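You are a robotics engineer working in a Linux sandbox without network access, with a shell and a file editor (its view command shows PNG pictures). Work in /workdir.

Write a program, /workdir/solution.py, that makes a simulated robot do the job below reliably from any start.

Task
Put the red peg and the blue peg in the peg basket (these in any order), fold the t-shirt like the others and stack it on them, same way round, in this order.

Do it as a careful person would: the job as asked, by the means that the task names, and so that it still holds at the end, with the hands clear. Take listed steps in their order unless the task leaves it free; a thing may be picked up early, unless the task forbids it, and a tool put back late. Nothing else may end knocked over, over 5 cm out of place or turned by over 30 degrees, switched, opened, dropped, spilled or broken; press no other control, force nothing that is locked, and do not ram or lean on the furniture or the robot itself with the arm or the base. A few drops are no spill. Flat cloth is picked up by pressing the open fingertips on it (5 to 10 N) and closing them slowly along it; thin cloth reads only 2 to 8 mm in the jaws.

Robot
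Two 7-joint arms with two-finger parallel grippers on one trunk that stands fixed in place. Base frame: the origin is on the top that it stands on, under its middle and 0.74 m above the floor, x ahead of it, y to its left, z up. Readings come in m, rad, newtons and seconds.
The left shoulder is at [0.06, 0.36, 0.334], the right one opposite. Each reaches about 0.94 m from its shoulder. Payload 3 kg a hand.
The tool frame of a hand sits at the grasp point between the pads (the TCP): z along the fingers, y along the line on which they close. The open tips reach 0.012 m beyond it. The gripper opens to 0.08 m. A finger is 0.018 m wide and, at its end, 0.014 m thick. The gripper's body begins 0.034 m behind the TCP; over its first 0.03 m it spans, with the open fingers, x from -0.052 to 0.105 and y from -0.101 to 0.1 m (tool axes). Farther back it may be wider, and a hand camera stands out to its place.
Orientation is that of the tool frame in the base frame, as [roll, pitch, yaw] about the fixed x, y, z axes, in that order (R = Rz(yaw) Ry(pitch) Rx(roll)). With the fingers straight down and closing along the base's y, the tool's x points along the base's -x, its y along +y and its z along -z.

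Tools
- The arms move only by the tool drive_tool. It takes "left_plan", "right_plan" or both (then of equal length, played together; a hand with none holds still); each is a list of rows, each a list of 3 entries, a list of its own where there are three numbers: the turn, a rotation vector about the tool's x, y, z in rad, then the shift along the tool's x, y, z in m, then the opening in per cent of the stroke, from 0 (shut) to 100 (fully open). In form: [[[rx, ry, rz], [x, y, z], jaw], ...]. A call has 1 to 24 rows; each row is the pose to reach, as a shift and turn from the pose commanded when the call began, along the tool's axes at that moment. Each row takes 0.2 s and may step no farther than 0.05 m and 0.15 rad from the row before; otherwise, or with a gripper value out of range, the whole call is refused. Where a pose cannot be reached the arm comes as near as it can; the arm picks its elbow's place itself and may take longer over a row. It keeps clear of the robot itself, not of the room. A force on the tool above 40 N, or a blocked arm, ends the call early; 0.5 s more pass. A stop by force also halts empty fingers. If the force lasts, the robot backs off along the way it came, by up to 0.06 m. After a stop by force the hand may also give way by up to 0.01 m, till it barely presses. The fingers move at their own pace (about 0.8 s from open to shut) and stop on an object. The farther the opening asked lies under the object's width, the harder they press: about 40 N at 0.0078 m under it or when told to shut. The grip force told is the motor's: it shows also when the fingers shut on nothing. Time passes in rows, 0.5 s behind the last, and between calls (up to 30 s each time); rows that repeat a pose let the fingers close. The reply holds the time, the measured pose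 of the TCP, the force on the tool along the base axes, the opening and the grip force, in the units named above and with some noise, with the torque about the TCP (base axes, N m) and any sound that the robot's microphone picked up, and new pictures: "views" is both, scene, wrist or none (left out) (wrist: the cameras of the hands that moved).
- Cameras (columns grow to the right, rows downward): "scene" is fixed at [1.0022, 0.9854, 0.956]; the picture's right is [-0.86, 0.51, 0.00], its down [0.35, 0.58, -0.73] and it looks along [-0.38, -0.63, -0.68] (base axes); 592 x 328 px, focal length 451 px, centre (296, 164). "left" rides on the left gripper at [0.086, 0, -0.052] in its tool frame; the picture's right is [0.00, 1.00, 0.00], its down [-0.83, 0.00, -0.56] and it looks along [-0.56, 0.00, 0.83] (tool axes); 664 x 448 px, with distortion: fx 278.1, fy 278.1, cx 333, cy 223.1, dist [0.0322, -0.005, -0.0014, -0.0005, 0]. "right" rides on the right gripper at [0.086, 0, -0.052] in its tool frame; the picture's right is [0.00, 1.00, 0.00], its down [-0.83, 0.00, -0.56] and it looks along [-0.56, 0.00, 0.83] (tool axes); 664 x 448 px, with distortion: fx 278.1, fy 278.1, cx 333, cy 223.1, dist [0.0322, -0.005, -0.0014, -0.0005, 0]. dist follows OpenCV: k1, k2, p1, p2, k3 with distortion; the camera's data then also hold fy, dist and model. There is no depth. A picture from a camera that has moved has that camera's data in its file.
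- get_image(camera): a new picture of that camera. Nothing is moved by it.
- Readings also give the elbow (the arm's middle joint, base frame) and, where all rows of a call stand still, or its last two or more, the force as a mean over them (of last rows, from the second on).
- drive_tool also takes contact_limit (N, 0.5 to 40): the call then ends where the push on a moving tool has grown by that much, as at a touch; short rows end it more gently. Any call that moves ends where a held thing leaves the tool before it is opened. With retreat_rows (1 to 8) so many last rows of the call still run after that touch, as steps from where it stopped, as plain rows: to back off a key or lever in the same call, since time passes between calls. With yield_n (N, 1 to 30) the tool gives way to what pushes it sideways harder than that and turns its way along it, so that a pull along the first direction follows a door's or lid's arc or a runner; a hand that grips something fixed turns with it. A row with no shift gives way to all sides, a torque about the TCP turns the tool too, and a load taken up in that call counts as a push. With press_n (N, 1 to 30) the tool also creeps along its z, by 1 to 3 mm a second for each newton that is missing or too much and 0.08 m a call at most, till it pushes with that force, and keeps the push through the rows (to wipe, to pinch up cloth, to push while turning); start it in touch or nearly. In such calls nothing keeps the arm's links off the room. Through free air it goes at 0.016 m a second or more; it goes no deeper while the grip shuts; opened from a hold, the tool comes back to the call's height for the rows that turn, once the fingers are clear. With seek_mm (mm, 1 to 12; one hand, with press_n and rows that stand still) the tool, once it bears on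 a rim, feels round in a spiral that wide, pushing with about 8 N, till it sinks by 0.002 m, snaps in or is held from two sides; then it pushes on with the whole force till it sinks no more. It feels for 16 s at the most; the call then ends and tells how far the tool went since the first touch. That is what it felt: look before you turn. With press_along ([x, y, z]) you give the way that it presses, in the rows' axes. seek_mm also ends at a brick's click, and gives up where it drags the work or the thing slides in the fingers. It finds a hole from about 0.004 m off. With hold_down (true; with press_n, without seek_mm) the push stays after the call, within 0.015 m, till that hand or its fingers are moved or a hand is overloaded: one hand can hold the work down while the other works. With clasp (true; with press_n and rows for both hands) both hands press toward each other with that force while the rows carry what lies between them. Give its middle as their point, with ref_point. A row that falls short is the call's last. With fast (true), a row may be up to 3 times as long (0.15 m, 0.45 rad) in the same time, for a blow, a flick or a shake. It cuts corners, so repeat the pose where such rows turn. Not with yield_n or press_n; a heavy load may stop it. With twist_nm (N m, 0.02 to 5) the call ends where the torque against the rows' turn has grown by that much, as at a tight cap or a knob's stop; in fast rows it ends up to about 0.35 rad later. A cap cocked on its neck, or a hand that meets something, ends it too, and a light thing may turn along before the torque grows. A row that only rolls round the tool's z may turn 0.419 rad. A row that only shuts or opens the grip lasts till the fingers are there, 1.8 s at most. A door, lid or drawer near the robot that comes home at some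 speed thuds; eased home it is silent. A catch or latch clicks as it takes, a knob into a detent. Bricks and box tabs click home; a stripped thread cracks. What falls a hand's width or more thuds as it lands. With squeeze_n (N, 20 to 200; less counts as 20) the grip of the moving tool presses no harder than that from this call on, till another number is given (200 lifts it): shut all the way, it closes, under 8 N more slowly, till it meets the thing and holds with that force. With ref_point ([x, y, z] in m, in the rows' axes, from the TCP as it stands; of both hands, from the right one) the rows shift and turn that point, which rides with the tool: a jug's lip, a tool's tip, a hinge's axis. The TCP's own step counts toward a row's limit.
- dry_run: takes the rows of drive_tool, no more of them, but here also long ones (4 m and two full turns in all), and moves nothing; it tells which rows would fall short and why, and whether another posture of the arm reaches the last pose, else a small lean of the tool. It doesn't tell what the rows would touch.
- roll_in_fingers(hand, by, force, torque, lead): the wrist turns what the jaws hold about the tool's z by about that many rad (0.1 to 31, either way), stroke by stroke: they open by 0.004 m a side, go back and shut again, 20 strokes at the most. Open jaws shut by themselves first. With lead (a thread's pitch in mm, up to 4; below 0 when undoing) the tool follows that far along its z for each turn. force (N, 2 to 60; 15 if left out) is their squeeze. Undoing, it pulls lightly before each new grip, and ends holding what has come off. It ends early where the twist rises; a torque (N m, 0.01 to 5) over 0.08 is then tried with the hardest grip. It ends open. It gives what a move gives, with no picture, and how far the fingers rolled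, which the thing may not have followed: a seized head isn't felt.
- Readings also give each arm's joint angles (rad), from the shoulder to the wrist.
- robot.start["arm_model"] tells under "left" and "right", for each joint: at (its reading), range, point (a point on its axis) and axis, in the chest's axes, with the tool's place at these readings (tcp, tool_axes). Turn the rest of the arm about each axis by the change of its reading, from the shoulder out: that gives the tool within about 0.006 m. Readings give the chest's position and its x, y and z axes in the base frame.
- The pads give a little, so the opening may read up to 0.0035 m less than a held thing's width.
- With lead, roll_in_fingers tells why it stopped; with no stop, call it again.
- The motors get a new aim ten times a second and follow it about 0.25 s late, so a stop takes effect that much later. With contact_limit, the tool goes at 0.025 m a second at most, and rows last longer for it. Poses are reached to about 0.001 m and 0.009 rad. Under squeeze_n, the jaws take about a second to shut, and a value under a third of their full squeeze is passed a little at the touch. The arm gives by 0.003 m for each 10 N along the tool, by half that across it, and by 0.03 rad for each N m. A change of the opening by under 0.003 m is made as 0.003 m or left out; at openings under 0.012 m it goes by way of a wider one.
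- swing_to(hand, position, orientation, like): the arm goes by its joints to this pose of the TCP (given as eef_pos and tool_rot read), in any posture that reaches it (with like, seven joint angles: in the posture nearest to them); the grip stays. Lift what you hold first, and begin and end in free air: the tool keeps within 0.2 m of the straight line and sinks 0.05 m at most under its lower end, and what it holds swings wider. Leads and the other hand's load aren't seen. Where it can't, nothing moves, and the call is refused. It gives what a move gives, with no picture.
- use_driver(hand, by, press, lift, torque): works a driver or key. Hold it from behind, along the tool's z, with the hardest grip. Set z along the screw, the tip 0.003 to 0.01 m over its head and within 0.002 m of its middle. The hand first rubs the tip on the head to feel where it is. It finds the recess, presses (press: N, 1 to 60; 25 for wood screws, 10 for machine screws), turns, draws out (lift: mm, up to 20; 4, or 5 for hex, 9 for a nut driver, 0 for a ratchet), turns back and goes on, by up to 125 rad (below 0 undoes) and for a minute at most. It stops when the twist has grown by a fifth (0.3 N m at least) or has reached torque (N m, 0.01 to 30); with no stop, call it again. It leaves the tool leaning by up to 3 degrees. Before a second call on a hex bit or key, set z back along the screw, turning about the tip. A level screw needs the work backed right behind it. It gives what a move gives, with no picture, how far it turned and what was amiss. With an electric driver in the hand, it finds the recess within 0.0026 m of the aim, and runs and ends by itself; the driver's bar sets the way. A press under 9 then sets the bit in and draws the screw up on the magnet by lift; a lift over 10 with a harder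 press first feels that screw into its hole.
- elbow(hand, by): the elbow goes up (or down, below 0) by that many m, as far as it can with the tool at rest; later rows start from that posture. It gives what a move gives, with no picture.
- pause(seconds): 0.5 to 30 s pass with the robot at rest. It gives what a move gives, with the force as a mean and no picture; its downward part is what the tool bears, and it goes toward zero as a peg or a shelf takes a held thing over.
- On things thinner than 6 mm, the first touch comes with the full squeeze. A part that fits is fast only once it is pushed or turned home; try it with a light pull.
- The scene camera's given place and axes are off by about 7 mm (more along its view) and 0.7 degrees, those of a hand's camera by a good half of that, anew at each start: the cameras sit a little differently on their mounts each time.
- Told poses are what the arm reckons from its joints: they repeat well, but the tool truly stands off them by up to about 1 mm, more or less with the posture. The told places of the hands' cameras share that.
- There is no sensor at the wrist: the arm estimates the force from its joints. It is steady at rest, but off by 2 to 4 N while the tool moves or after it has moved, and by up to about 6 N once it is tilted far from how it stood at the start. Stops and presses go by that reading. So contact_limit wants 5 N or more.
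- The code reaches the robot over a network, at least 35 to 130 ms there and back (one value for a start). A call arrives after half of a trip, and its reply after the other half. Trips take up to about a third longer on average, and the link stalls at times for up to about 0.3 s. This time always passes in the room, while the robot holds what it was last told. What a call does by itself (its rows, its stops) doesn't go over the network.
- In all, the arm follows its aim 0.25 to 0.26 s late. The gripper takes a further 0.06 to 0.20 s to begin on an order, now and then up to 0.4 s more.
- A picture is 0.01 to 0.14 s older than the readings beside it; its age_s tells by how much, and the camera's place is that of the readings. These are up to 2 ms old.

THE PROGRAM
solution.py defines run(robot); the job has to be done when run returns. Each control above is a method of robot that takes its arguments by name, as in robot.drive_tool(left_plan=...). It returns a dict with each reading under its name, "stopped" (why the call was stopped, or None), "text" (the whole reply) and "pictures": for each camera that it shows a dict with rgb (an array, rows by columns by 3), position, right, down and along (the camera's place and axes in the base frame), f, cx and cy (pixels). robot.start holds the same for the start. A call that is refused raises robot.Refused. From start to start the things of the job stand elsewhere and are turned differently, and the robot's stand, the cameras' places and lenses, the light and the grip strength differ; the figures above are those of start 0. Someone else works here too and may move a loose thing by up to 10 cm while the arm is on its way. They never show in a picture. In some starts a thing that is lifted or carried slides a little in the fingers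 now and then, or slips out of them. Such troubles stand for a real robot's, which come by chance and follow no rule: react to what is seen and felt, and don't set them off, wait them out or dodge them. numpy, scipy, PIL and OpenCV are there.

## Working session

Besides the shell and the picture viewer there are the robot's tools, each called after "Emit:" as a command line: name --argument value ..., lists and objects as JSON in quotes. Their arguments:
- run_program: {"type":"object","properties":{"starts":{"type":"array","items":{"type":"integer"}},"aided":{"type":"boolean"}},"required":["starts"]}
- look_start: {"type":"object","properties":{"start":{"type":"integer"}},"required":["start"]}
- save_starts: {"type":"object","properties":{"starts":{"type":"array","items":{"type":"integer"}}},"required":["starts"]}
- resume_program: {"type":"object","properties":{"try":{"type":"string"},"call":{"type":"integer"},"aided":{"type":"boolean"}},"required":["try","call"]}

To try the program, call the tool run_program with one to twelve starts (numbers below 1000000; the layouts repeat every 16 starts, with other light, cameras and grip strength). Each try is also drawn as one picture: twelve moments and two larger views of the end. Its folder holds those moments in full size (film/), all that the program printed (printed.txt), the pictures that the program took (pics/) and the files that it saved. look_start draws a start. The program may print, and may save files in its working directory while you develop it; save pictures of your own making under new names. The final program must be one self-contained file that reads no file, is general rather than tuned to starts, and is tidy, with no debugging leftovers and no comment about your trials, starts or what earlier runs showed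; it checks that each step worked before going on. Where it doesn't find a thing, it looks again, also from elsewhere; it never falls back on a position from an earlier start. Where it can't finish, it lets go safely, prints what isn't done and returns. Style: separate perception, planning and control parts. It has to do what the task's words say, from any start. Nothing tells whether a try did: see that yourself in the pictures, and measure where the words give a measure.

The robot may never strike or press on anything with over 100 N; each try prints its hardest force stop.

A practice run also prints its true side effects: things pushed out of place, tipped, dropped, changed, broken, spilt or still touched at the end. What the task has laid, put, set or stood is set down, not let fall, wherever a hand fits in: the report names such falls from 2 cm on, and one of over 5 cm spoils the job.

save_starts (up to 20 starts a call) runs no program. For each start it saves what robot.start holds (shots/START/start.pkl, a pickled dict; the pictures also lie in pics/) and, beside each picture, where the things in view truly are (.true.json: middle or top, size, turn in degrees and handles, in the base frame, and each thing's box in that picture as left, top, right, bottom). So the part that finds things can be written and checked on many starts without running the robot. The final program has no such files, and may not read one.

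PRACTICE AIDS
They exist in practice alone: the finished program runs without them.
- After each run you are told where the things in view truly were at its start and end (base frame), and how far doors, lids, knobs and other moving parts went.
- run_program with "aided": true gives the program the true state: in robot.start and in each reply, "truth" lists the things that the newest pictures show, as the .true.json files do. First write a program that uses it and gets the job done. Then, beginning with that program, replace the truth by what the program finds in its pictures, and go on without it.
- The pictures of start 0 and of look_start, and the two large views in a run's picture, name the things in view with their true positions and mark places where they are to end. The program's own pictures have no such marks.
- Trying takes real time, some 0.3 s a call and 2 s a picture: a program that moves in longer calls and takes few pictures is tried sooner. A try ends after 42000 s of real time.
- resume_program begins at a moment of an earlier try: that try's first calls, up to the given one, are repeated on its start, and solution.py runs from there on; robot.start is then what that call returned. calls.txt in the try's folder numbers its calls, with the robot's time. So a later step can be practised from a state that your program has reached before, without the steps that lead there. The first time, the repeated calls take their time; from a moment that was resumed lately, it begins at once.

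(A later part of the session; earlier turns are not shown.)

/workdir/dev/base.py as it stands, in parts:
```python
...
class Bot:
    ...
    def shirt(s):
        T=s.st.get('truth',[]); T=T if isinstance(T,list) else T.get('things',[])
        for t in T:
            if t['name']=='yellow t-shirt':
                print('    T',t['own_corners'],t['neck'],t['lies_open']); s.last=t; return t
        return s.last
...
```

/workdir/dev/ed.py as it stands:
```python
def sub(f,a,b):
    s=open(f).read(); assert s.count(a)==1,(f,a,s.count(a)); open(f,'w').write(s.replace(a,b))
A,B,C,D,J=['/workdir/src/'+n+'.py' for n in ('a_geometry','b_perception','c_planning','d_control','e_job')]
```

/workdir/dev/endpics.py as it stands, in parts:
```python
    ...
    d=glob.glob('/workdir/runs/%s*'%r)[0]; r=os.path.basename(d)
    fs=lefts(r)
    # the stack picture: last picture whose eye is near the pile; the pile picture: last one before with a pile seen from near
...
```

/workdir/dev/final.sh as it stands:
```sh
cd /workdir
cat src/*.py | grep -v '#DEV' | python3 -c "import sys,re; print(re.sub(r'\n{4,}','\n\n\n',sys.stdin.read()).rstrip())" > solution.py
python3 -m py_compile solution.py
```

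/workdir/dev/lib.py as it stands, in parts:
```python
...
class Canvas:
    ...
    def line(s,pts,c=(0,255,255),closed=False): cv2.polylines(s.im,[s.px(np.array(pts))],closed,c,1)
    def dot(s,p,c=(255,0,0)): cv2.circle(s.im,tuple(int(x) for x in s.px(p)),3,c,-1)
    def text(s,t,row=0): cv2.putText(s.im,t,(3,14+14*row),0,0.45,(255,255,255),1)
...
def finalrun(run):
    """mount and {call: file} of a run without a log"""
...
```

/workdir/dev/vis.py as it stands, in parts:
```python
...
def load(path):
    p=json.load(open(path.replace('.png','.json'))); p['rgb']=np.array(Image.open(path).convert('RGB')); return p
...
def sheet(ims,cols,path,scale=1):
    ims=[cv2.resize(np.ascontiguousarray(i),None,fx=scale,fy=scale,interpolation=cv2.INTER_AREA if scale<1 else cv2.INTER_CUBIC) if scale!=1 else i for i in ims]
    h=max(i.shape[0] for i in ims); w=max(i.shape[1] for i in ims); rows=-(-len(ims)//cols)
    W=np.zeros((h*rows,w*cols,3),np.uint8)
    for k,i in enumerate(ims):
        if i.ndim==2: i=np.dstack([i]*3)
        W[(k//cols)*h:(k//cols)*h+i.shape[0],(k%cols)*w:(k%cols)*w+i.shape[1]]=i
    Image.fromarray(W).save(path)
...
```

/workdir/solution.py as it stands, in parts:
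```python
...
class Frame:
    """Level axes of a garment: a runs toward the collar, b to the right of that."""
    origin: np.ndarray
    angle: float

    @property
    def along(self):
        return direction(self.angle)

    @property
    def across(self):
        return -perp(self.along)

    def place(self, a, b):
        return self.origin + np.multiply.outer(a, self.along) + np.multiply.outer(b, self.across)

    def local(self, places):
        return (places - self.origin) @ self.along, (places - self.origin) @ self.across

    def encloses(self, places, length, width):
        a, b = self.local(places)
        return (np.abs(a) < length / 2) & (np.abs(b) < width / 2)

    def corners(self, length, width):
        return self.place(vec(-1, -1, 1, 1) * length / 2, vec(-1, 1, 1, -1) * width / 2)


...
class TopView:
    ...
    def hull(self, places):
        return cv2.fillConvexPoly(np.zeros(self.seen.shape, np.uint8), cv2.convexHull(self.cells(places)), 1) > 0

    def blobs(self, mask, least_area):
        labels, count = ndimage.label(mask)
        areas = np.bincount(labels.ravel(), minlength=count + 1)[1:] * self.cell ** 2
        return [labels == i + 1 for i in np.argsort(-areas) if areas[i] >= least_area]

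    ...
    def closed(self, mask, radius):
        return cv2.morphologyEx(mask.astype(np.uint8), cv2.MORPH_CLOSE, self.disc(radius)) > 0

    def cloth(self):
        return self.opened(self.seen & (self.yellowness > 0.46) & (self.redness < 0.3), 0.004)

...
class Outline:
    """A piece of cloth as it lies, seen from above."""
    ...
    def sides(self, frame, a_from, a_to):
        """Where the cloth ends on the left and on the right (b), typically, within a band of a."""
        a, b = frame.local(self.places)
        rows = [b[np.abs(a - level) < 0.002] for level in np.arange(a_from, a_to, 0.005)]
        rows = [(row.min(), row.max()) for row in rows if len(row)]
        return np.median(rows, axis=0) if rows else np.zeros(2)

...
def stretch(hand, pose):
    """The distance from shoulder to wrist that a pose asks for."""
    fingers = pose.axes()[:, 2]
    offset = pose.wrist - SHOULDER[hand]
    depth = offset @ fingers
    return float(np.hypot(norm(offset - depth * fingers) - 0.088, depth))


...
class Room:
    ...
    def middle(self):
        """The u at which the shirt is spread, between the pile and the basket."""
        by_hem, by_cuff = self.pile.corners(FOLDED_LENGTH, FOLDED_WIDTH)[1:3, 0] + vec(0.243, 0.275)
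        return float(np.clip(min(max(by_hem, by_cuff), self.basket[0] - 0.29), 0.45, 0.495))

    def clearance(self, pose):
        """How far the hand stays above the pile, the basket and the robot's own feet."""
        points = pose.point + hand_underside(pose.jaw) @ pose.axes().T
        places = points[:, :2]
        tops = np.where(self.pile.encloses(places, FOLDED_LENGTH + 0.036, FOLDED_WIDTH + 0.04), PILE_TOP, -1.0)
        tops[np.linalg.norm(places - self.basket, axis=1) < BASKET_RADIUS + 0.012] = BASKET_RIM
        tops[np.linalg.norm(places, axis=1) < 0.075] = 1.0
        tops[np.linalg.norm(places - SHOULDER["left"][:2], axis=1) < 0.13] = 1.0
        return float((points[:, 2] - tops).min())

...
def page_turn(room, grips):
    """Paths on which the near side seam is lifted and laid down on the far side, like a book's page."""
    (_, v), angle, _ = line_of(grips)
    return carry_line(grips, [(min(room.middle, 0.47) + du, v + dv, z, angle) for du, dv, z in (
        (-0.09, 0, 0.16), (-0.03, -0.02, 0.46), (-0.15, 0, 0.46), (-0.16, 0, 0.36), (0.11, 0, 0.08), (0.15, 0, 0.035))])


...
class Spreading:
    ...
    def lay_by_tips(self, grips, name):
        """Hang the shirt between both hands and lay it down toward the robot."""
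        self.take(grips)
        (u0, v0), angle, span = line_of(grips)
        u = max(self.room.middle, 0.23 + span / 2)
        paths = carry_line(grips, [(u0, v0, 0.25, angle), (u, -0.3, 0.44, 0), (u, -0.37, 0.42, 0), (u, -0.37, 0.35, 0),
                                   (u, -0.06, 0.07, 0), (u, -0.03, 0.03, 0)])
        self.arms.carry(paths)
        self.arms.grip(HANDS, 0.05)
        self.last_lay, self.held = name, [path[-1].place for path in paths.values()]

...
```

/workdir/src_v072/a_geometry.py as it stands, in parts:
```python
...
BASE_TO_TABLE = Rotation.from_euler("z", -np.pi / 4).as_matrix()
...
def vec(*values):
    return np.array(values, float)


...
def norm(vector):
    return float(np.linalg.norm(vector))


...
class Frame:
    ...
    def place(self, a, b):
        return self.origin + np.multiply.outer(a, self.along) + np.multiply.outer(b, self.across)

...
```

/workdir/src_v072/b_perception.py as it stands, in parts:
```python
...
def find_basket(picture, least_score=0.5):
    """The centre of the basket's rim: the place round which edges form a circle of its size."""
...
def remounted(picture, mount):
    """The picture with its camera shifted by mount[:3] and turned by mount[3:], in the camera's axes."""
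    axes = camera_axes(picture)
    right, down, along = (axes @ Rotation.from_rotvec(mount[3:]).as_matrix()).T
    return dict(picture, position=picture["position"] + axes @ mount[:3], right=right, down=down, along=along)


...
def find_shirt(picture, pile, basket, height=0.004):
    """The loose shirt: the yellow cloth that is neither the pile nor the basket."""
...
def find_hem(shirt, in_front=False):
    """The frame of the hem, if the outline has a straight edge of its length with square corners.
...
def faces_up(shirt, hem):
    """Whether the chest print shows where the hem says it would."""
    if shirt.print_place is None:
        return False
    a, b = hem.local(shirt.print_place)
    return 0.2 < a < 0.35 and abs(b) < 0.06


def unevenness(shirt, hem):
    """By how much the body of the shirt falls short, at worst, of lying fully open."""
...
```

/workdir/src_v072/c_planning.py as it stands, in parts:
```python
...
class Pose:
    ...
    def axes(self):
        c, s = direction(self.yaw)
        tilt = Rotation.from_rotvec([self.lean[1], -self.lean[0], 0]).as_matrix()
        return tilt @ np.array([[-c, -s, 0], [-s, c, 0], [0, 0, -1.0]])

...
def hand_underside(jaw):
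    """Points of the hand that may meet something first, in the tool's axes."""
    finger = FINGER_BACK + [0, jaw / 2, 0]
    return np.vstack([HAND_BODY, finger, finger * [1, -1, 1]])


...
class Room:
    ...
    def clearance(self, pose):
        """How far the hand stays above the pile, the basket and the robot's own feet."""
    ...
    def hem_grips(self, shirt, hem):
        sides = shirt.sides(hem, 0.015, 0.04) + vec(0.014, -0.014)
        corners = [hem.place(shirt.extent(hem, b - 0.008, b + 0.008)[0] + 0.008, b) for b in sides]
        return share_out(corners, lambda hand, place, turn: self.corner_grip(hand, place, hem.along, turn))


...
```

View /workdir/runs/072_start800000/film.png

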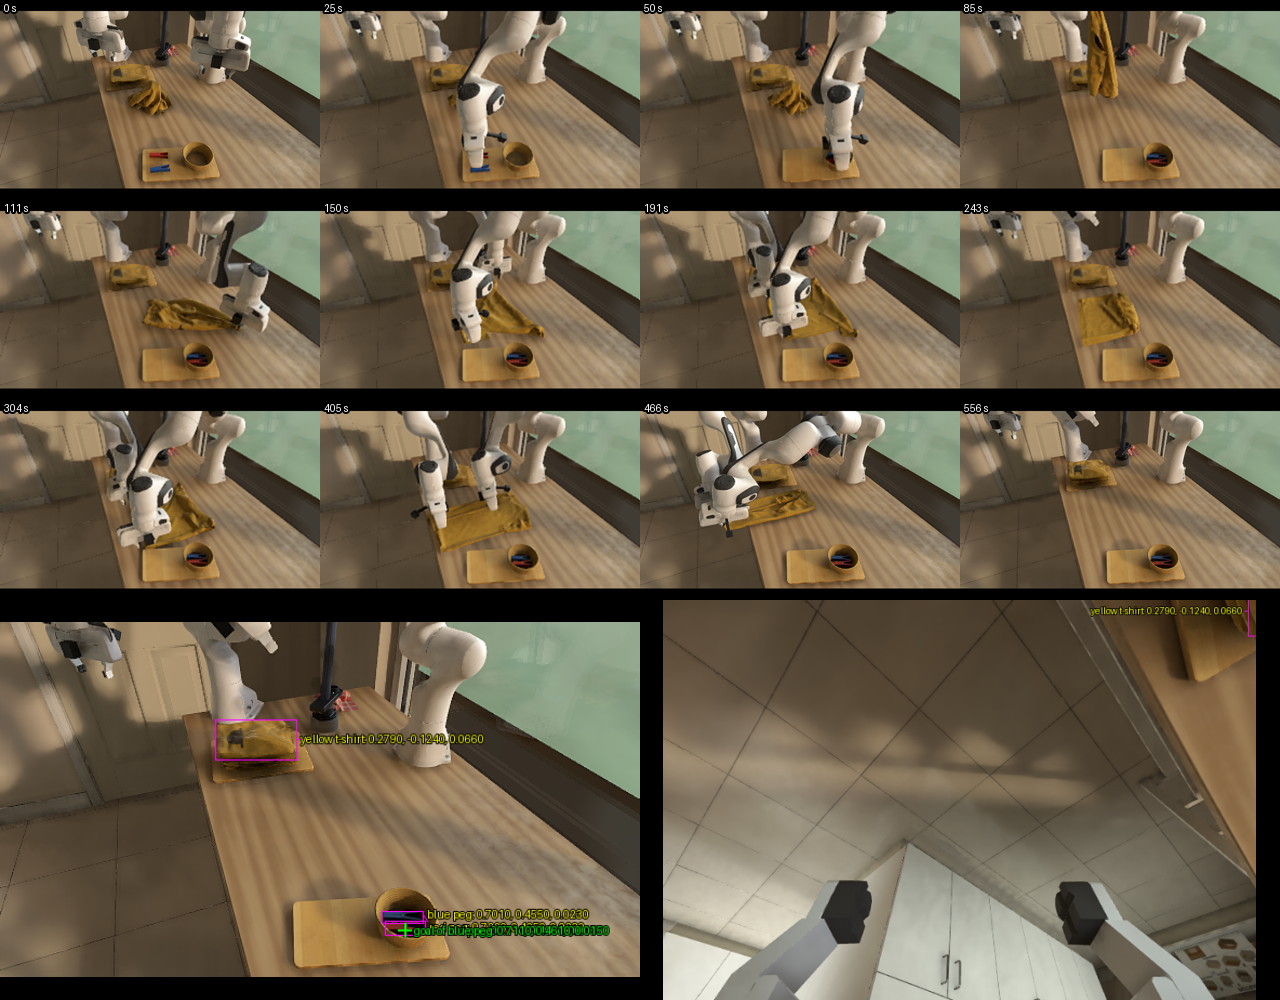

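```bash
cd /workdir && sed -n 144,159p runs/072_start800000/calls.txt | tr '\n' ';'; cat > /tmp/v.py <<'EOF'
exec(open('/workdir/dev/lib.py').read())
m,room,P=finalrun('072_start800000'); out=[]
for c in (120,133,145,158,171,184):
    p=remounted(load(P[c]),m); cv=Canvas(p,box=(0.1,0.95,-0.52,0.18)); cv.text(str(c))
    sh=find_shirt(p,room.pile,room.basket); hem=find_hem(sh)
    if hem and c<160:
        g=room.hem_grips(sh,hem)
        if g:
            for h in g: cv.dot(g[h].place)
            print(c,hem,{h:(x.place.round(3),round(x.yaw,2),x.lean.round(2),round(room.clearance(x),3)) for h,x in g.items()})
            x=g['left']; pts=x.point+hand_underside(x.jaw)@x.axes().T
            for q in pts: cv.dot(q[:2],(0,255,0))
    out.append(cv.im)
sheet(out,3,'/workdir/view/a.png')
EOF
python3 /tmp/v.py
```

```text
144 300.1 s drive_tool;145 300.1 s get_image;146 304.3 s drive_tool;147 305.5 s drive_tool;148 306.3 s drive_tool;149 307.1 s drive_tool;150 307.8 s drive_tool;151 309.2 s drive_tool;152 314.0 s drive_tool;153 318.4 s drive_tool;154 319.4 s drive_tool;155 320.5 s drive_tool;156 324.4 s drive_tool;157 327.6 s drive_tool;158 327.6 s get_image;159 332.0 s drive_tool;133 Frame(origin=array([ 0.49871298, -0.44717594]), angle=np.float64(1.577693997957117)) {'left': (array([ 0.638, -0.437]), np.float64(0.01), array([0., 0.]), 1.0), 'right': (array([ 0.35 , -0.435]), np.float64(0.01), array([0., 0.]), 1.0)}
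145 Frame(origin=array([ 0.54310131, -0.35902153]), angle=np.float64(1.5750334058735618)) {'left': (array([ 0.682, -0.349]), np.float64(0.0), array([0., 0.]), 1.0), 'right': (array([ 0.396, -0.339]), np.float64(0.0), array([0., 0.]), 1.0)}
158 Frame(origin=array([ 0.49687588, -0.45593375]), angle=np.float64(1.6244045746366762)) {'left': (array([ 0.635, -0.439]), np.float64(0.05), array([0., 0.]), 1.0), 'right': (array([ 0.352, -0.448]), np.float64(0.05), array([0., 0.]), 1.0)}
```

View /workdir/view/a.png

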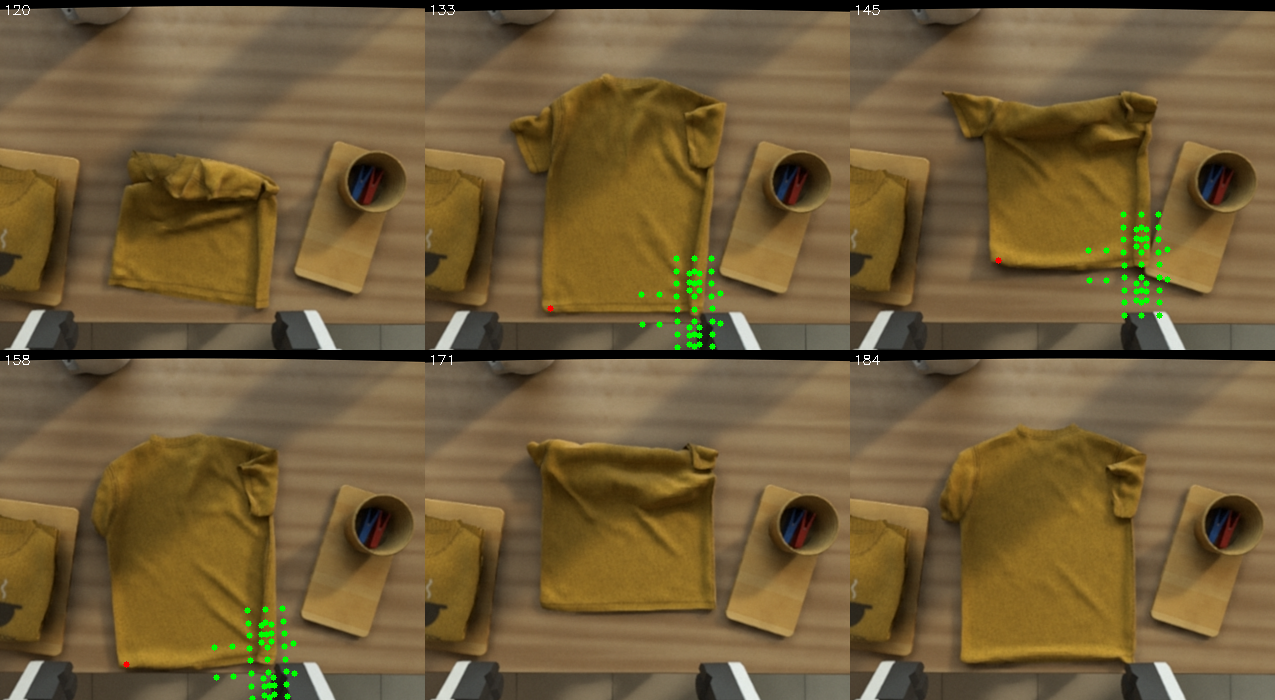

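```bash
cd /workdir && python3 - <<'EOF'
exec(open('dev/ed.py').read())
sub(C,'''    def clearance(self, pose):''','''    @property
    def rough_middle(self):
        """The u about which the shirt is laid until then, farther from the pegs' board, as such lays scatter."""
        return min(self.middle, 0.47)

    def clearance(self, pose):''')
sub(C,"(min(room.middle, 0.47) + du,","(room.rough_middle + du,")
sub(J,"u = max(self.room.middle, 0.23 + span / 2)","u = max(self.room.rough_middle, 0.23 + span / 2)")
sub(C,'"""The u at which the shirt is spread, between the pile and the basket."""','"""The u at which the shirt is to lie flat in the end, between the pile and the basket."""')
EOF
sh dev/final.sh; awk 'length>123 {print FILENAME": "FNR": "length": "$0}' solution.py; diff final_v072.py solution.py
```

```text
solution.py: 177: 124:         return [Outline(self, self.hull(self.places[blob])) for blob in self.blobs(self.closed(self.cloth(), 0.014), 0.025)]
solution.py: 417: 125:     return np.array([side * shirt.sides(hem, *band)[(side + 1) // 2] for band in ((0.02, 0.07), (0.17, 0.25), (0.31, 0.38))])
solution.py: 900: 129:         cramped = 4 * max(0.055 - min(map(mast_gap, rights)), 0) + max(0.228 - min(stretch("right", pose) for pose in rights), 0)
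626c626
<         """The u at which the shirt is spread, between the pile and the basket."""
---
>         """The u at which the shirt is to lie flat in the end, between the pile and the basket."""
629a630,634
>     @property
>     def rough_middle(self):
>         """The u about which the shirt is laid until then, farther from the pegs' board, as such lays scatter."""
>         return min(self.middle, 0.47)
> 
814c819
<     return carry_line(grips, [(min(room.middle, 0.47) + du, v + dv, z, angle) for du, dv, z in (
---
>     return carry_line(grips, [(room.rough_middle + du, v + dv, z, angle) for du, dv, z in (
1399c1404
<         u = max(self.room.middle, 0.23 + span / 2)
---
>         u = max(self.room.rough_middle, 0.23 + span / 2)
```

```bash
cd /workdir && python3 - <<'EOF'
exec(open('dev/ed.py').read())
sub(B,'''        return [Outline(self, self.hull(self.places[blob])) for blob in self.blobs(self.closed(self.cloth(), 0.014), 0.025)]''',
'''        blobs = self.blobs(self.closed(self.cloth(), 0.014), 0.025)
        return [Outline(self, self.hull(self.places[blob])) for blob in blobs]''')
sub(B,'''    return np.array([side * shirt.sides(hem, *band)[(side + 1) // 2] for band in ((0.02, 0.07), (0.17, 0.25), (0.31, 0.38))])''',
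'''    bands = ((0.02, 0.07), (0.17, 0.25), (0.31, 0.38))
    return np.array([side * shirt.sides(hem, *band)[(side + 1) // 2] for band in bands])''')
sub(C,'''        cramped = 4 * max(0.055 - min(map(mast_gap, rights)), 0) + max(0.228 - min(stretch("right", pose) for pose in rights), 0)''',
'''        shortest = min(stretch("right", pose) for pose in rights)
        cramped = 4 * max(0.055 - min(map(mast_gap, rights)), 0) + max(0.228 - shortest, 0)''')
EOF
sh dev/final.sh && cp solution.py final_v073.py && cp -r src src_v073
```

```text
(no output)
```

Emit:
run_program --starts '[912000,912013,912011,912002,912006,912004,912008,912012,912014,912003,912016,912029]'

```text
start 912000: the program ran to its end; ended at 565 s after 264 calls; force stops 1, the hardest at 47 N; side effects: none; picture: runs/073_start912000/film.png
truly, at the start (base frame, m): red peg middle [0.747, 0.301, 0.018], turned 23.0 degrees; peg basket top [0.708, 0.442, 0.015], turned -152.0 degrees; blue peg middle [0.8, 0.329, 0.018], turned 32.0 degrees; yellow t-shirt middle [0.446, 0.119, 0.035], its own corners (two of the hem, then the upper outer ends) [[0.5, 0.059, 0.002], [0.434, 0.1, 0.001], [0.504, 0.201, 0.001], [0.438, 0.025, 0.003]], the middle of its top edge [0.419, 0.221, 0.002], 17% lying open; folded yellow t-shirt middle [0.274, -0.114, 0.041], turned 39.0 degrees; peg basket middle [0.708, 0.442, 0.033], turned -152.0 degrees; folded yellow t-shirt middle [0.27, -0.105, 0.02], turned 36.0 degrees; shirt board middle [0.269, -0.111, 0.005], turned 38.0 degrees; peg board middle [0.739, 0.381, 0.005], turned 28.0 degrees
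truly, at the end (base frame, m): red peg middle [0.721, 0.449, 0.023], turned 26.0 degrees; peg basket top [0.71, 0.445, 0.015], turned -153.0 degrees; blue peg middle [0.701, 0.44, 0.023], turned 24.0 degrees; yellow t-shirt middle [0.278, -0.118, 0.067], its own corners (two of the hem, then the upper outer ends) [[0.17, -0.045, 0.067], [0.253, 0.001, 0.06], [0.285, -0.102, 0.069], [0.295, -0.084, 0.064]], the middle of its top edge [0.207, -0.021, 0.058], 26% lying open

start 912013: the program ran to its end; ended at 356 s after 174 calls; force stops 0; side effects: none; picture: runs/073_start912013/film.png
truly, at the start (base frame, m): red peg middle [0.781, 0.283, 0.018], turned 33.0 degrees; peg basket top [0.717, 0.414, 0.015], turned -142.0 degrees; blue peg middle [0.828, 0.32, 0.018], turned 42.0 degrees; yellow t-shirt middle [0.446, 0.119, 0.035], its own corners (two of the hem, then the upper outer ends) [[0.5, 0.059, 0.002], [0.434, 0.1, 0.001], [0.504, 0.201, 0.001], [0.438, 0.025, 0.003]], the middle of its top edge [0.419, 0.221, 0.002], 17% lying open; peg basket middle [0.717, 0.414, 0.033], turned -142.0 degrees; folded yellow t-shirt middle [0.256, -0.105, 0.041], turned 30.0 degrees; peg board middle [0.758, 0.361, 0.005], turned 38.0 degrees; folded yellow t-shirt middle [0.249, -0.098, 0.02], turned 27.0 degrees; shirt board middle [0.251, -0.102, 0.005], turned 28.0 degrees
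truly, at the end (base frame, m): red peg middle [0.723, 0.421, 0.023], turned 33.0 degrees; peg basket top [0.714, 0.416, 0.015], turned -143.0 degrees; blue peg middle [0.705, 0.408, 0.023], turned 34.0 degrees; yellow t-shirt middle [0.255, -0.112, 0.065], its own corners (two of the hem, then the upper outer ends) [[0.191, -0.013, 0.06], [0.234, -0.013, 0.064], [0.21, -0.114, 0.064], [0.264, -0.066, 0.067]], the middle of its top edge [0.193, -0.006, 0.061], 27% lying open

start 912011: the program ran to its end; ended at 2109 s after 898 calls; force stops 2, the hardest at 63 N; side effects: none; picture: runs/073_start912011/film.png
truly, at the start (base frame, m): red peg middle [0.762, 0.33, 0.018], turned 55.0 degrees; peg basket top [0.654, 0.427, 0.015], turned -120.0 degrees; blue peg middle [0.792, 0.382, 0.018], turned 64.0 degrees; yellow t-shirt middle [0.473, 0.121, 0.035], its own corners (two of the hem, then the upper outer ends) [[0.419, 0.181, 0.002], [0.486, 0.141, 0.001], [0.415, 0.04, 0.001], [0.482, 0.216, 0.003]], the middle of its top edge [0.5, 0.019, 0.002], 17% lying open; peg basket middle [0.654, 0.427, 0.033], turned -120.0 degrees; folded yellow t-shirt middle [0.275, -0.106, 0.041], turned 24.0 degrees
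truly, at the end (base frame, m): red peg middle [0.645, 0.448, 0.023], turned 55.0 degrees; peg basket top [0.638, 0.44, 0.015], turned -123.0 degrees; blue peg middle [0.631, 0.428, 0.023], turned 55.0 degrees; yellow t-shirt middle [0.275, -0.12, 0.066], its own corners (two of the hem, then the upper outer ends) [[0.221, -0.009, 0.057], [0.26, 0.006, 0.063], [0.307, -0.07, 0.07], [0.263, -0.096, 0.061]], the middle of its top edge [0.218, -0.015, 0.065], 25% lying open
setback: the shirt could not be spread out
setback: the bundle is not of the others' size

start 912002: the program ran to its end; ended at 537 s after 240 calls; force stops 1, the hardest at 52 N; side effects: none; picture: runs/073_start912002/film.png
truly, at the start (base frame, m): red peg middle [0.81, 0.317, 0.018], turned 45.0 degrees; peg basket top [0.721, 0.433, 0.015], turned -130.0 degrees; blue peg middle [0.849, 0.363, 0.018], turned 54.0 degrees; yellow t-shirt middle [0.473, 0.121, 0.035], its own corners (two of the hem, then the upper outer ends) [[0.419, 0.181, 0.002], [0.486, 0.141, 0.001], [0.415, 0.04, 0.001], [0.482, 0.216, 0.003]], the middle of its top edge [0.5, 0.019, 0.002], 17% lying open; peg basket middle [0.721, 0.433, 0.033], turned -130.0 degrees
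truly, at the end (base frame, m): red peg middle [0.727, 0.441, 0.023], turned 47.0 degrees; peg basket top [0.72, 0.435, 0.015], turned -131.0 degrees; blue peg middle [0.713, 0.427, 0.023], turned 49.0 degrees; yellow t-shirt middle [0.245, -0.112, 0.066], its own corners (two of the hem, then the upper outer ends) [[0.129, -0.057, 0.056], [0.207, 0.0, 0.062], [0.265, -0.04, 0.068], [0.229, -0.08, 0.064]], the middle of its top edge [0.167, -0.032, 0.058], 26% lying open

start 912006: the program ran to its end; ended at 528 s after 239 calls; force stops 1, the hardest at 63 N; side effects: none; picture: runs/073_start912006/film.png
truly, at the start (base frame, m): red peg middle [0.792, 0.333, 0.018], turned 51.0 degrees; peg basket top [0.691, 0.44, 0.015], turned -125.0 degrees; blue peg middle [0.826, 0.383, 0.018], turned 60.0 degrees; yellow t-shirt middle [0.446, 0.119, 0.035], its own corners (two of the hem, then the upper outer ends) [[0.5, 0.059, 0.002], [0.434, 0.1, 0.001], [0.504, 0.201, 0.001], [0.438, 0.025, 0.003]], the middle of its top edge [0.419, 0.221, 0.002], 17% lying open; peg basket middle [0.691, 0.44, 0.033], turned -125.0 degrees; peg board middle [0.747, 0.401, 0.005], turned 55.0 degrees; folded yellow t-shirt middle [0.236, -0.112, 0.041], turned 55.0 degrees; folded yellow t-shirt middle [0.22, -0.112, 0.02], turned 52.0 degrees; shirt board middle [0.23, -0.111, 0.005], turned 54.0 degrees
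truly, at the end (base frame, m): red peg middle [0.698, 0.452, 0.023], turned 52.0 degrees; peg basket top [0.69, 0.443, 0.015], turned -126.0 degrees; blue peg middle [0.683, 0.432, 0.023], turned 51.0 degrees; yellow t-shirt middle [0.241, -0.114, 0.067], its own corners (two of the hem, then the upper outer ends) [[0.138, -0.061, 0.063], [0.184, 0.01, 0.075], [0.299, -0.111, 0.075], [0.191, -0.128, 0.078]], the middle of its top edge [0.147, -0.042, 0.073], 24% lying open

start 912004: the program ran to its end; ended at 504 s after 238 calls; force stops 0; side effects: none; picture: runs/073_start912004/film.png
truly, at the start (base frame, m): red peg middle [0.826, 0.315, 0.018], turned 58.0 degrees; peg basket top [0.713, 0.407, 0.015], turned -118.0 degrees; blue peg middle [0.854, 0.368, 0.018], turned 67.0 degrees; yellow t-shirt middle [0.446, 0.119, 0.035], its own corners (two of the hem, then the upper outer ends) [[0.5, 0.059, 0.002], [0.434, 0.1, 0.001], [0.504, 0.201, 0.001], [0.438, 0.025, 0.003]], the middle of its top edge [0.419, 0.221, 0.002], 17% lying open; peg basket middle [0.713, 0.407, 0.033], turned -118.0 degrees; folded yellow t-shirt middle [0.234, -0.152, 0.041], turned 46.0 degrees; peg board middle [0.773, 0.376, 0.005], turned 62.0 degrees; folded yellow t-shirt middle [0.224, -0.149, 0.02], turned 44.0 degrees
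truly, at the end (base frame, m): red peg middle [0.715, 0.418, 0.023], turned 58.0 degrees; peg basket top [0.71, 0.409, 0.015], turned -119.0 degrees; blue peg middle [0.706, 0.401, 0.023], turned 62.0 degrees; yellow t-shirt middle [0.234, -0.16, 0.068], its own corners (two of the hem, then the upper outer ends) [[0.133, -0.121, 0.062], [0.227, -0.04, 0.072], [0.262, -0.132, 0.06], [0.209, -0.108, 0.061]], the middle of its top edge [0.161, -0.061, 0.053], 25% lying open

start 912008: the program ran to its end; ended at 445 s after 226 calls; force stops 3, the hardest at 53 N; side effects: none; picture: runs/073_start912008/film.png
truly, at the start (base frame, m): red peg middle [0.795, 0.317, 0.018], turned 64.0 degrees; peg basket top [0.674, 0.398, 0.015], turned -112.0 degrees; blue peg middle [0.818, 0.373, 0.018], turned 73.0 degrees; yellow t-shirt middle [0.473, 0.121, 0.035], its own corners (two of the hem, then the upper outer ends) [[0.419, 0.181, 0.002], [0.486, 0.141, 0.001], [0.415, 0.04, 0.001], [0.482, 0.216, 0.003]], the middle of its top edge [0.5, 0.019, 0.002], 17% lying open; peg basket middle [0.674, 0.398, 0.033], turned -112.0 degrees; peg board middle [0.737, 0.373, 0.005], turned 68.0 degrees
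truly, at the end (base frame, m): red peg middle [0.679, 0.409, 0.023], turned 66.0 degrees; peg basket top [0.674, 0.399, 0.015], turned -112.0 degrees; blue peg middle [0.67, 0.387, 0.023], turned 63.0 degrees; yellow t-shirt middle [0.268, -0.144, 0.065], its own corners (two of the hem, then the upper outer ends) [[0.165, -0.079, 0.066], [0.211, -0.025, 0.064], [0.24, -0.125, 0.063], [0.234, -0.135, 0.065]], the middle of its top edge [0.169, -0.074, 0.069], 27% lying open

start 912012: the program ran to its end; ended at 379 s after 175 calls; force stops 0; side effects: none; picture: runs/073_start912012/film.png
truly, at the start (base frame, m): red peg middle [0.786, 0.327, 0.018], turned 41.0 degrees; peg basket top [0.705, 0.448, 0.015], turned -134.0 degrees; blue peg middle [0.828, 0.37, 0.018], turned 50.0 degrees; yellow t-shirt middle [0.458, 0.105, 0.037], its own corners (two of the hem, then the upper outer ends) [[0.419, 0.048, 0.002], [0.429, 0.101, 0.002], [0.529, 0.189, 0.001], [0.493, 0.05, 0.005]], the middle of its top edge [0.487, 0.124, 0.058], 17% lying open; peg basket middle [0.705, 0.448, 0.033], turned -134.0 degrees; peg board middle [0.753, 0.401, 0.005], turned 46.0 degrees
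truly, at the end (base frame, m): red peg middle [0.713, 0.456, 0.023], turned 44.0 degrees; peg basket top [0.705, 0.448, 0.015], turned -135.0 degrees; blue peg middle [0.696, 0.44, 0.023], turned 42.0 degrees; yellow t-shirt middle [0.252, -0.136, 0.068], its own corners (two of the hem, then the upper outer ends) [[0.135, -0.088, 0.058], [0.229, -0.025, 0.06], [0.286, -0.099, 0.082], [0.231, -0.108, 0.08]], the middle of its top edge [0.177, -0.046, 0.053], 26% lying open

start 912014: the program ran to its end; ended at 1861 s after 774 calls; force stops 2, the hardest at 49 N; side effects: none; picture: runs/073_start912014/film.png
truly, at the start (base frame, m): red peg middle [0.799, 0.308, 0.018], turned 50.0 degrees; peg basket top [0.701, 0.416, 0.015], turned -126.0 degrees; blue peg middle [0.834, 0.357, 0.018], turned 59.0 degrees; yellow t-shirt middle [0.473, 0.121, 0.035], its own corners (two of the hem, then the upper outer ends) [[0.419, 0.181, 0.002], [0.486, 0.141, 0.001], [0.415, 0.04, 0.001], [0.482, 0.216, 0.003]], the middle of its top edge [0.5, 0.019, 0.002], 17% lying open; folded yellow t-shirt middle [0.264, -0.117, 0.041], turned 60.0 degrees; folded yellow t-shirt middle [0.248, -0.119, 0.02], turned 57.0 degrees; shirt board middle [0.258, -0.117, 0.005], turned 59.0 degrees; peg basket middle [0.701, 0.416, 0.033], turned -126.0 degrees
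truly, at the end (base frame, m): red peg middle [0.706, 0.429, 0.023], turned 53.0 degrees; peg basket top [0.699, 0.42, 0.015], turned -128.0 degrees; blue peg middle [0.692, 0.411, 0.023], turned 51.0 degrees; yellow t-shirt middle [0.273, -0.125, 0.067], its own corners (two of the hem, then the upper outer ends) [[0.167, -0.112, 0.062], [0.226, -0.017, 0.069], [0.268, -0.04, 0.066], [0.23, -0.087, 0.063]], the middle of its top edge [0.176, -0.057, 0.053], 27% lying open
setback: the shirt could not be spread out

start 912003: the program ran to its end; ended at 499 s after 235 calls; force stops 0; side effects: none; picture: runs/073_start912003/film.png
truly, at the start (base frame, m): red peg middle [0.767, 0.295, 0.018], turned 53.0 degrees; peg basket top [0.663, 0.398, 0.015], turned -123.0 degrees; blue peg middle [0.8, 0.346, 0.018], turned 62.0 degrees; yellow t-shirt middle [0.473, 0.121, 0.035], its own corners (two of the hem, then the upper outer ends) [[0.419, 0.181, 0.002], [0.486, 0.141, 0.001], [0.415, 0.04, 0.001], [0.482, 0.216, 0.003]], the middle of its top edge [0.5, 0.019, 0.002], 17% lying open; peg basket middle [0.663, 0.398, 0.033], turned -123.0 degrees; peg board middle [0.72, 0.361, 0.005], turned 57.0 degrees; folded yellow t-shirt middle [0.209, -0.16, 0.041], turned 22.0 degrees
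truly, at the end (base frame, m): red peg middle [0.668, 0.386, 0.023], turned 57.0 degrees; peg basket top [0.662, 0.378, 0.015], turned -120.0 degrees; blue peg middle [0.656, 0.367, 0.023], turned 56.0 degrees; yellow t-shirt middle [0.211, -0.166, 0.065], its own corners (two of the hem, then the upper outer ends) [[0.12, -0.047, 0.052], [0.217, -0.032, 0.061], [0.242, -0.126, 0.062], [0.14, -0.178, 0.068]], the middle of its top edge [0.163, -0.063, 0.066], 28% lying open

start 912016: the program ran to its end; ended at 337 s after 166 calls; force stops 1, the hardest at 59 N; side effects: none; picture: runs/073_start912016/film.png
truly, at the start (base frame, m): red peg middle [0.747, 0.301, 0.018], turned 23.0 degrees; peg basket top [0.708, 0.441, 0.015], turned -152.0 degrees; blue peg middle [0.8, 0.329, 0.018], turned 32.0 degrees; yellow t-shirt middle [0.446, 0.119, 0.035], its own corners (two of the hem, then the upper outer ends) [[0.5, 0.059, 0.002], [0.434, 0.1, 0.001], [0.504, 0.201, 0.001], [0.438, 0.025, 0.003]], the middle of its top edge [0.419, 0.221, 0.002], 17% lying open; peg basket middle [0.708, 0.441, 0.033], turned -152.0 degrees; folded yellow t-shirt middle [0.274, -0.114, 0.041], turned 39.0 degrees
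truly, at the end (base frame, m): red peg middle [0.722, 0.447, 0.023], turned 26.0 degrees; peg basket top [0.711, 0.443, 0.015], turned -153.0 degrees; blue peg middle [0.7, 0.437, 0.023], turned 23.0 degrees; yellow t-shirt middle [0.276, -0.12, 0.065], its own corners (two of the hem, then the upper outer ends) [[0.174, -0.042, 0.06], [0.232, -0.005, 0.06], [0.304, -0.084, 0.064], [0.294, -0.081, 0.067]], the middle of its top edge [0.207, -0.024, 0.061], 26% lying open

start 912029: the program ran to its end; ended at 344 s after 166 calls; force stops 0; side effects: none; picture: runs/073_start912029/film.png
truly, at the start (base frame, m): red peg middle [0.781, 0.283, 0.018], turned 33.0 degrees; peg basket top [0.717, 0.414, 0.015], turned -142.0 degrees; blue peg middle [0.828, 0.32, 0.018], turned 42.0 degrees; yellow t-shirt middle [0.446, 0.119, 0.035], its own corners (two of the hem, then the upper outer ends) [[0.5, 0.059, 0.002], [0.434, 0.1, 0.001], [0.504, 0.201, 0.001], [0.438, 0.025, 0.003]], the middle of its top edge [0.419, 0.221, 0.002], 17% lying open; folded yellow t-shirt middle [0.256, -0.105, 0.041], turned 30.0 degrees; peg basket middle [0.717, 0.414, 0.033], turned -142.0 degrees; folded yellow t-shirt middle [0.249, -0.098, 0.02], turned 27.0 degrees; shirt board middle [0.251, -0.102, 0.005], turned 28.0 degrees
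truly, at the end (base frame, m): red peg middle [0.723, 0.42, 0.023], turned 34.0 degrees; peg basket top [0.716, 0.415, 0.015], turned -143.0 degrees; blue peg middle [0.706, 0.407, 0.023], turned 34.0 degrees; yellow t-shirt middle [0.265, -0.113, 0.066], its own corners (two of the hem, then the upper outer ends) [[0.163, -0.011, 0.06], [0.253, 0.003, 0.069], [0.304, -0.103, 0.074], [0.282, -0.08, 0.068]], the middle of its top edge [0.217, -0.004, 0.062], 24% lying open
```

```bash
cd /workdir; sed -i 's/fs=lefts(r)/fs=nlefts(r)/' dev/endpics.py; OUT=a python3 dev/endpics.py $(for s in 912000 912013 912011 912002 912006 912004; do echo 073_start$s; done); OUT=b python3 dev/endpics.py $(for s in 912008 912012 912014 912003 912016 912029; do echo 073_start$s; done)
```

```text
073_start912000 282_left.png 303_left.png pile a -0.117 0.117 b -0.102 0.108 | stack a -0.124 0.131 b -0.102 0.106 print off [0.006 0.008] mis 0.017
073_start912013 183_left.png 205_left.png pile a -0.112 0.112 b -0.098 0.105 | stack a -0.117 0.122 b -0.109 0.102 print off [ 0.006 -0.005] mis 0.014
073_start912011 940_left.png 960_left.png pile a -0.114 0.114 b -0.098 0.106 | stack a -0.124 0.117 b -0.101 0.102 print off [-0.006 -0.008] mis 0.010
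073_start912002 257_left.png 278_left.png pile a -0.117 0.117 b -0.091 0.113 | stack a -0.125 0.115 b -0.099 0.115 print off [0.005 0.005] mis 0.020
073_start912006 256_left.png 277_left.png pile a -0.115 0.115 b -0.096 0.108 | stack a -0.122 0.117 b -0.094 0.104 print off [-0.01   0.015] mis 0.015
073_start912004 255_left.png 276_left.png pile a -0.114 0.114 b -0.097 0.107 | stack a -0.122 0.116 b -0.101 0.105 print off [0.012 0.012] mis 0.012
073_start912008 238_left.png 260_left.png pile a -0.114 0.114 b -0.100 0.106 | stack a -0.123 0.133 b -0.110 0.101 print off [ 0.001 -0.003] mis 0.019
073_start912012 187_left.png 208_left.png pile a -0.116 0.116 b -0.096 0.107 | stack a -0.123 0.114 b -0.107 0.104 print off [0.011 0.014] mis 0.014
073_start912014 815_left.png 835_left.png pile a -0.113 0.113 b -0.098 0.106 | stack a -0.123 0.109 b -0.101 0.099 print off [0.005 0.002] mis 0.009
073_start912003 241_left.png 272_left.png pile a -0.115 0.115 b -0.094 0.109 | stack a -0.125 0.130 b -0.102 0.116 print off [-0.005 -0.   ] mis 0.021
073_start912016 171_left.png 195_left.png pile a -0.113 0.113 b -0.100 0.105 | stack a -0.119 0.121 b -0.105 0.100 print off [0.002 0.002] mis 0.010
073_start912029 172_left.png 196_left.png pile a -0.113 0.113 b -0.101 0.105 | stack a -0.123 0.124 b -0.096 0.101 print off [-0.001  0.004] mis 0.010
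```

View /workdir/view/a.png

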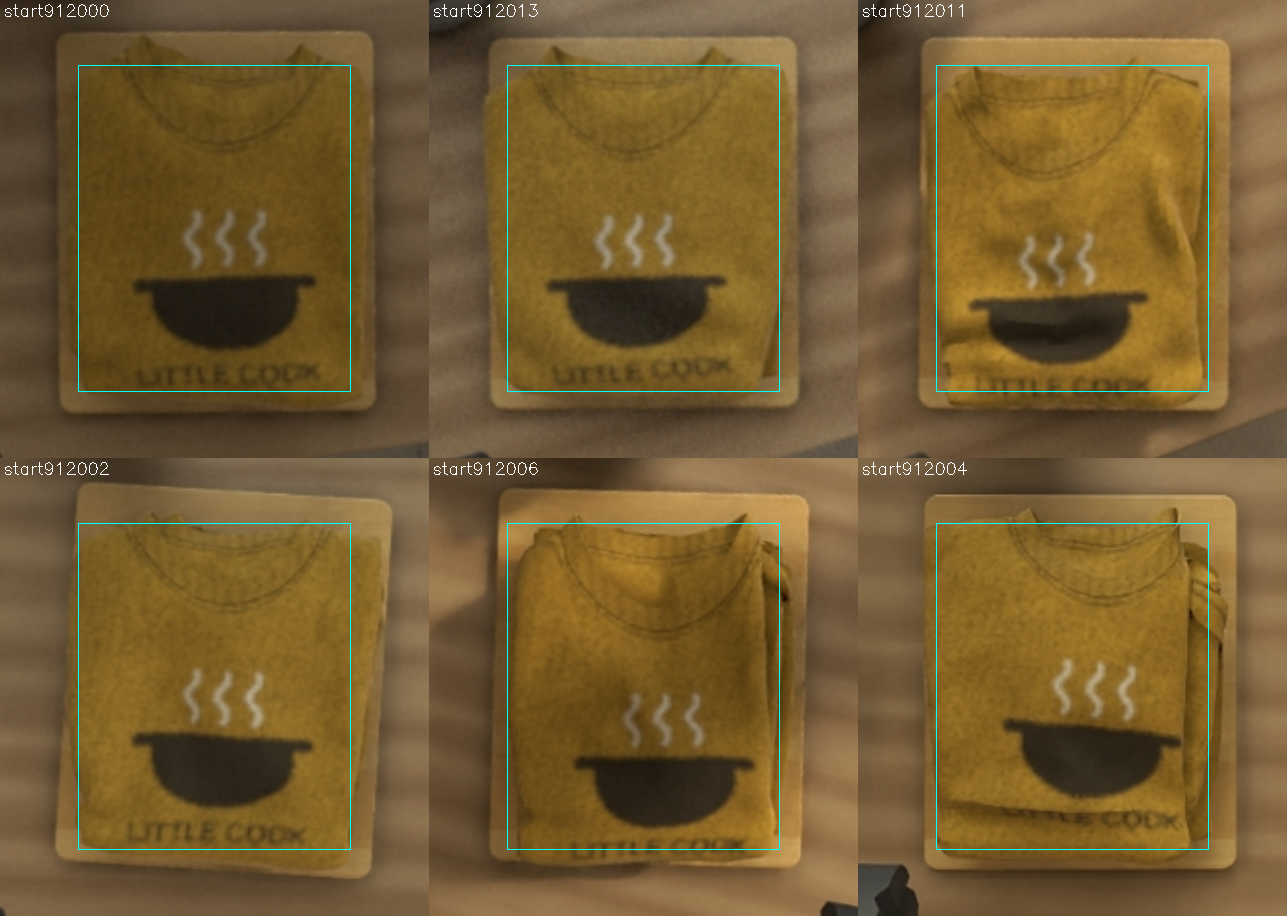

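View /workdir/view/b.png

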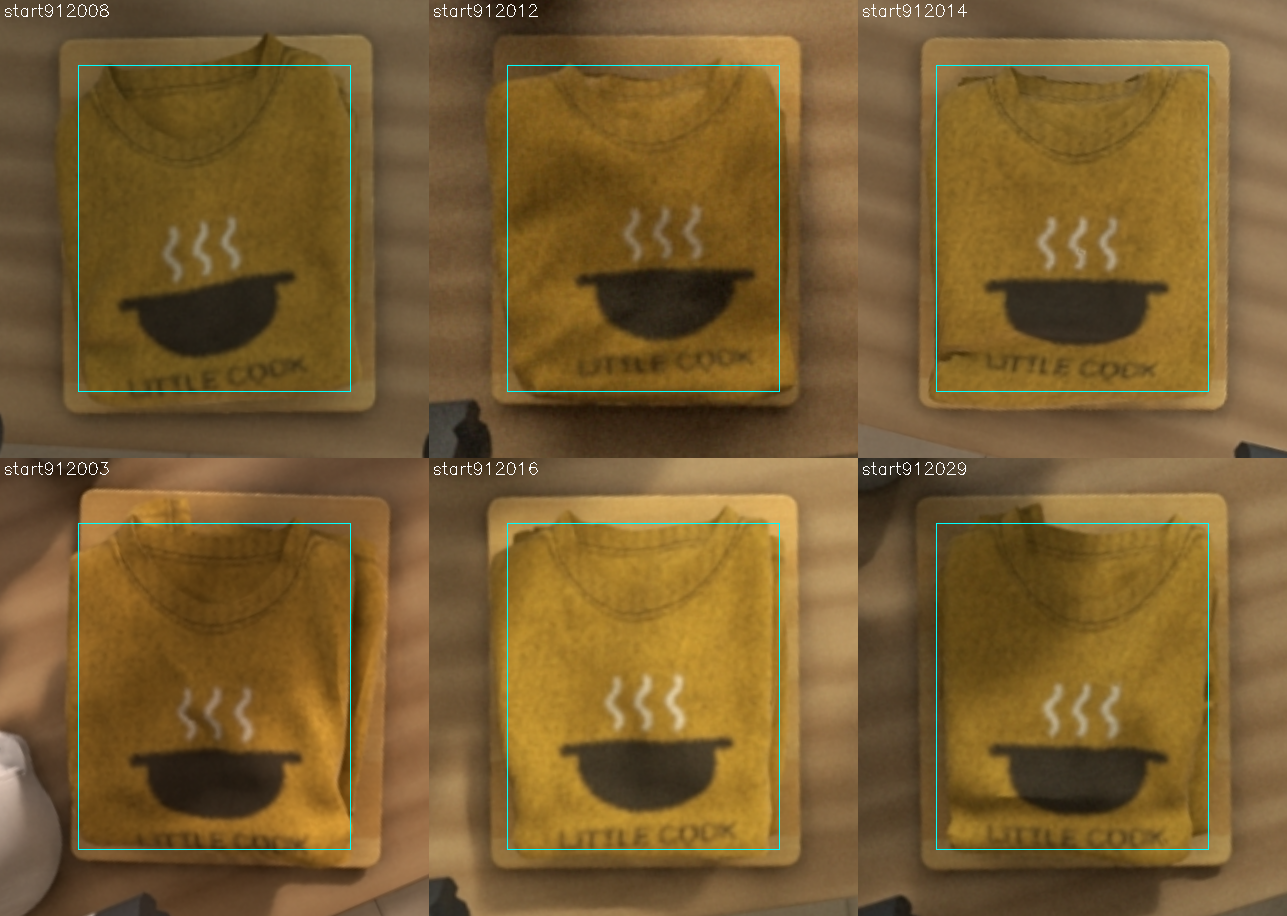

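```bash
cd /workdir; cat > dev/spreadseq.py <<'EOF'
exec(open('/workdir/dev/lib.py').read())
r=sys.argv[1]; lo,hi=int(sys.argv[2]),int(sys.argv[3])
m,room,P=finalrun(r); out=[]; k=0
print('middle',room.middle)
for c,f in P.items():
    if 'left' not in f or c<45: continue
    p=remounted(load(f),m); e=BASE_TO_TABLE@p['position']
    if norm(e[:2]-vec(.46,-.27))>0.03: continue
    k+=1
    if not lo<=k<hi: continue
    cv=Canvas(p,box=(0.15,0.85,-0.5,0.14),res=0.0035)
    sh=find_shirt(p,room.pile,room.basket); hem=sh and find_hem(sh); cv.text(f'{k}:{c}')
    b=find_basket(p)
    if hem:
        cv.line([hem.place(0,-.17),hem.place(0,.17)])
        cv.text(f'{unevenness(sh,hem):.3f} {"up" if faces_up(sh,hem) else ""}',1)
        print(k,c,hem.origin.round(3),round(hem.angle-np.pi/2,2),'chest',round(hem.place(.32,0)[0]-room.middle,3),'unev',round(unevenness(sh,hem),3),faces_up(sh,hem),b is not None and ((b-room.basket)*1e3).round())
    out.append(cv.im)
sheet(out,8,'/workdir/view/%s.png'%os.environ.get('OUT','a'))
EOF
OUT=a python3 dev/spreadseq.py 073_start912014 0 65 & OUT=b python3 dev/spreadseq.py 073_start912011 0 65 > /tmp/b.txt; wait; cat /tmp/b.txt
```

```text
middle 0.4617235269345832
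10 160 [ 0.257 -0.173] -1.6 chest 0.115 unev 0.068 False [-1.  6.]
12 184 [ 0.27  -0.149] -1.67 chest 0.127 unev 0.056 True [-1.  5.]
29 393 [ 0.451 -0.311] 0.07 chest -0.033 unev 0.171 False [-1.  5.]
40 534 [ 0.48  -0.312] 0.08 chest -0.007 unev 0.174 False [-1.  5.]
50 656 [ 0.483 -0.332] -0.0 chest 0.021 unev 0.133 False [-1.  5.]
51 669 [ 0.466 -0.47 ] 0.01 chest -0.0 unev 0.042 False [-1.  4.]
52 682 [ 0.441 -0.388] -0.05 chest -0.006 unev 0.033 False [-2.  5.]
53 695 [ 0.463 -0.448] -0.01 chest 0.005 unev 0.004 False [-2.  4.]
middle 0.4730248284272453
12 182 [ 0.292 -0.193] -1.35 chest 0.131 unev 0.118 False [5. 4.]
36 484 [ 0.463 -0.35 ] 0.09 chest -0.039 unev 0.117 False [-4. 18.]
37 497 [ 0.496 -0.054] -3.29 chest -0.024 unev 0.141 False [-3. 19.]
38 510 [ 0.469 -0.464] -0.0 chest -0.004 unev 0.002 True [-3. 19.]
40 537 [ 0.465 -0.449] -0.05 chest 0.009 unev 0.037 False [-4. 18.]
41 550 [ 0.467 -0.449] -0.04 chest 0.006 unev 0.035 False [-3. 18.]
42 562 [ 0.452 -0.354] -0.11 chest 0.014 unev 0.1 False [-4. 18.]
43 576 [ 0.465 -0.453] 0.01 chest -0.011 unev 0.02 False [-4. 18.]
44 589 [ 0.472 -0.342] -0.04 chest 0.012 unev 0.111 False [-3. 18.]
45 602 [ 0.469 -0.446] -0.0 chest -0.004 unev 0.014 False [-5. 18.]
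55 703 [ 0.471 -0.331] 0.03 chest -0.011 unev 0.151 False [-3. 18.]
56 716 [ 0.703 -0.266] 1.56 chest -0.09 unev 0.064 False [-4. 18.]
58 741 [ 0.512 -0.445] 0.1 chest 0.007 unev 0.12 False [-3. 18.]
59 755 [ 0.503 -0.447] 0.06 chest 0.012 unev 0.128 False [-3. 18.]
61 780 [ 0.477 -0.362] -0.04 chest 0.018 unev 0.137 False [-4. 19.]
62 793 [ 0.466 -0.456] 0.05 chest -0.022 unev 0.005 True [-4. 20.]
64 818 [ 0.476 -0.448] -0.02 chest 0.009 unev 0.003 False [-4. 19.]
```

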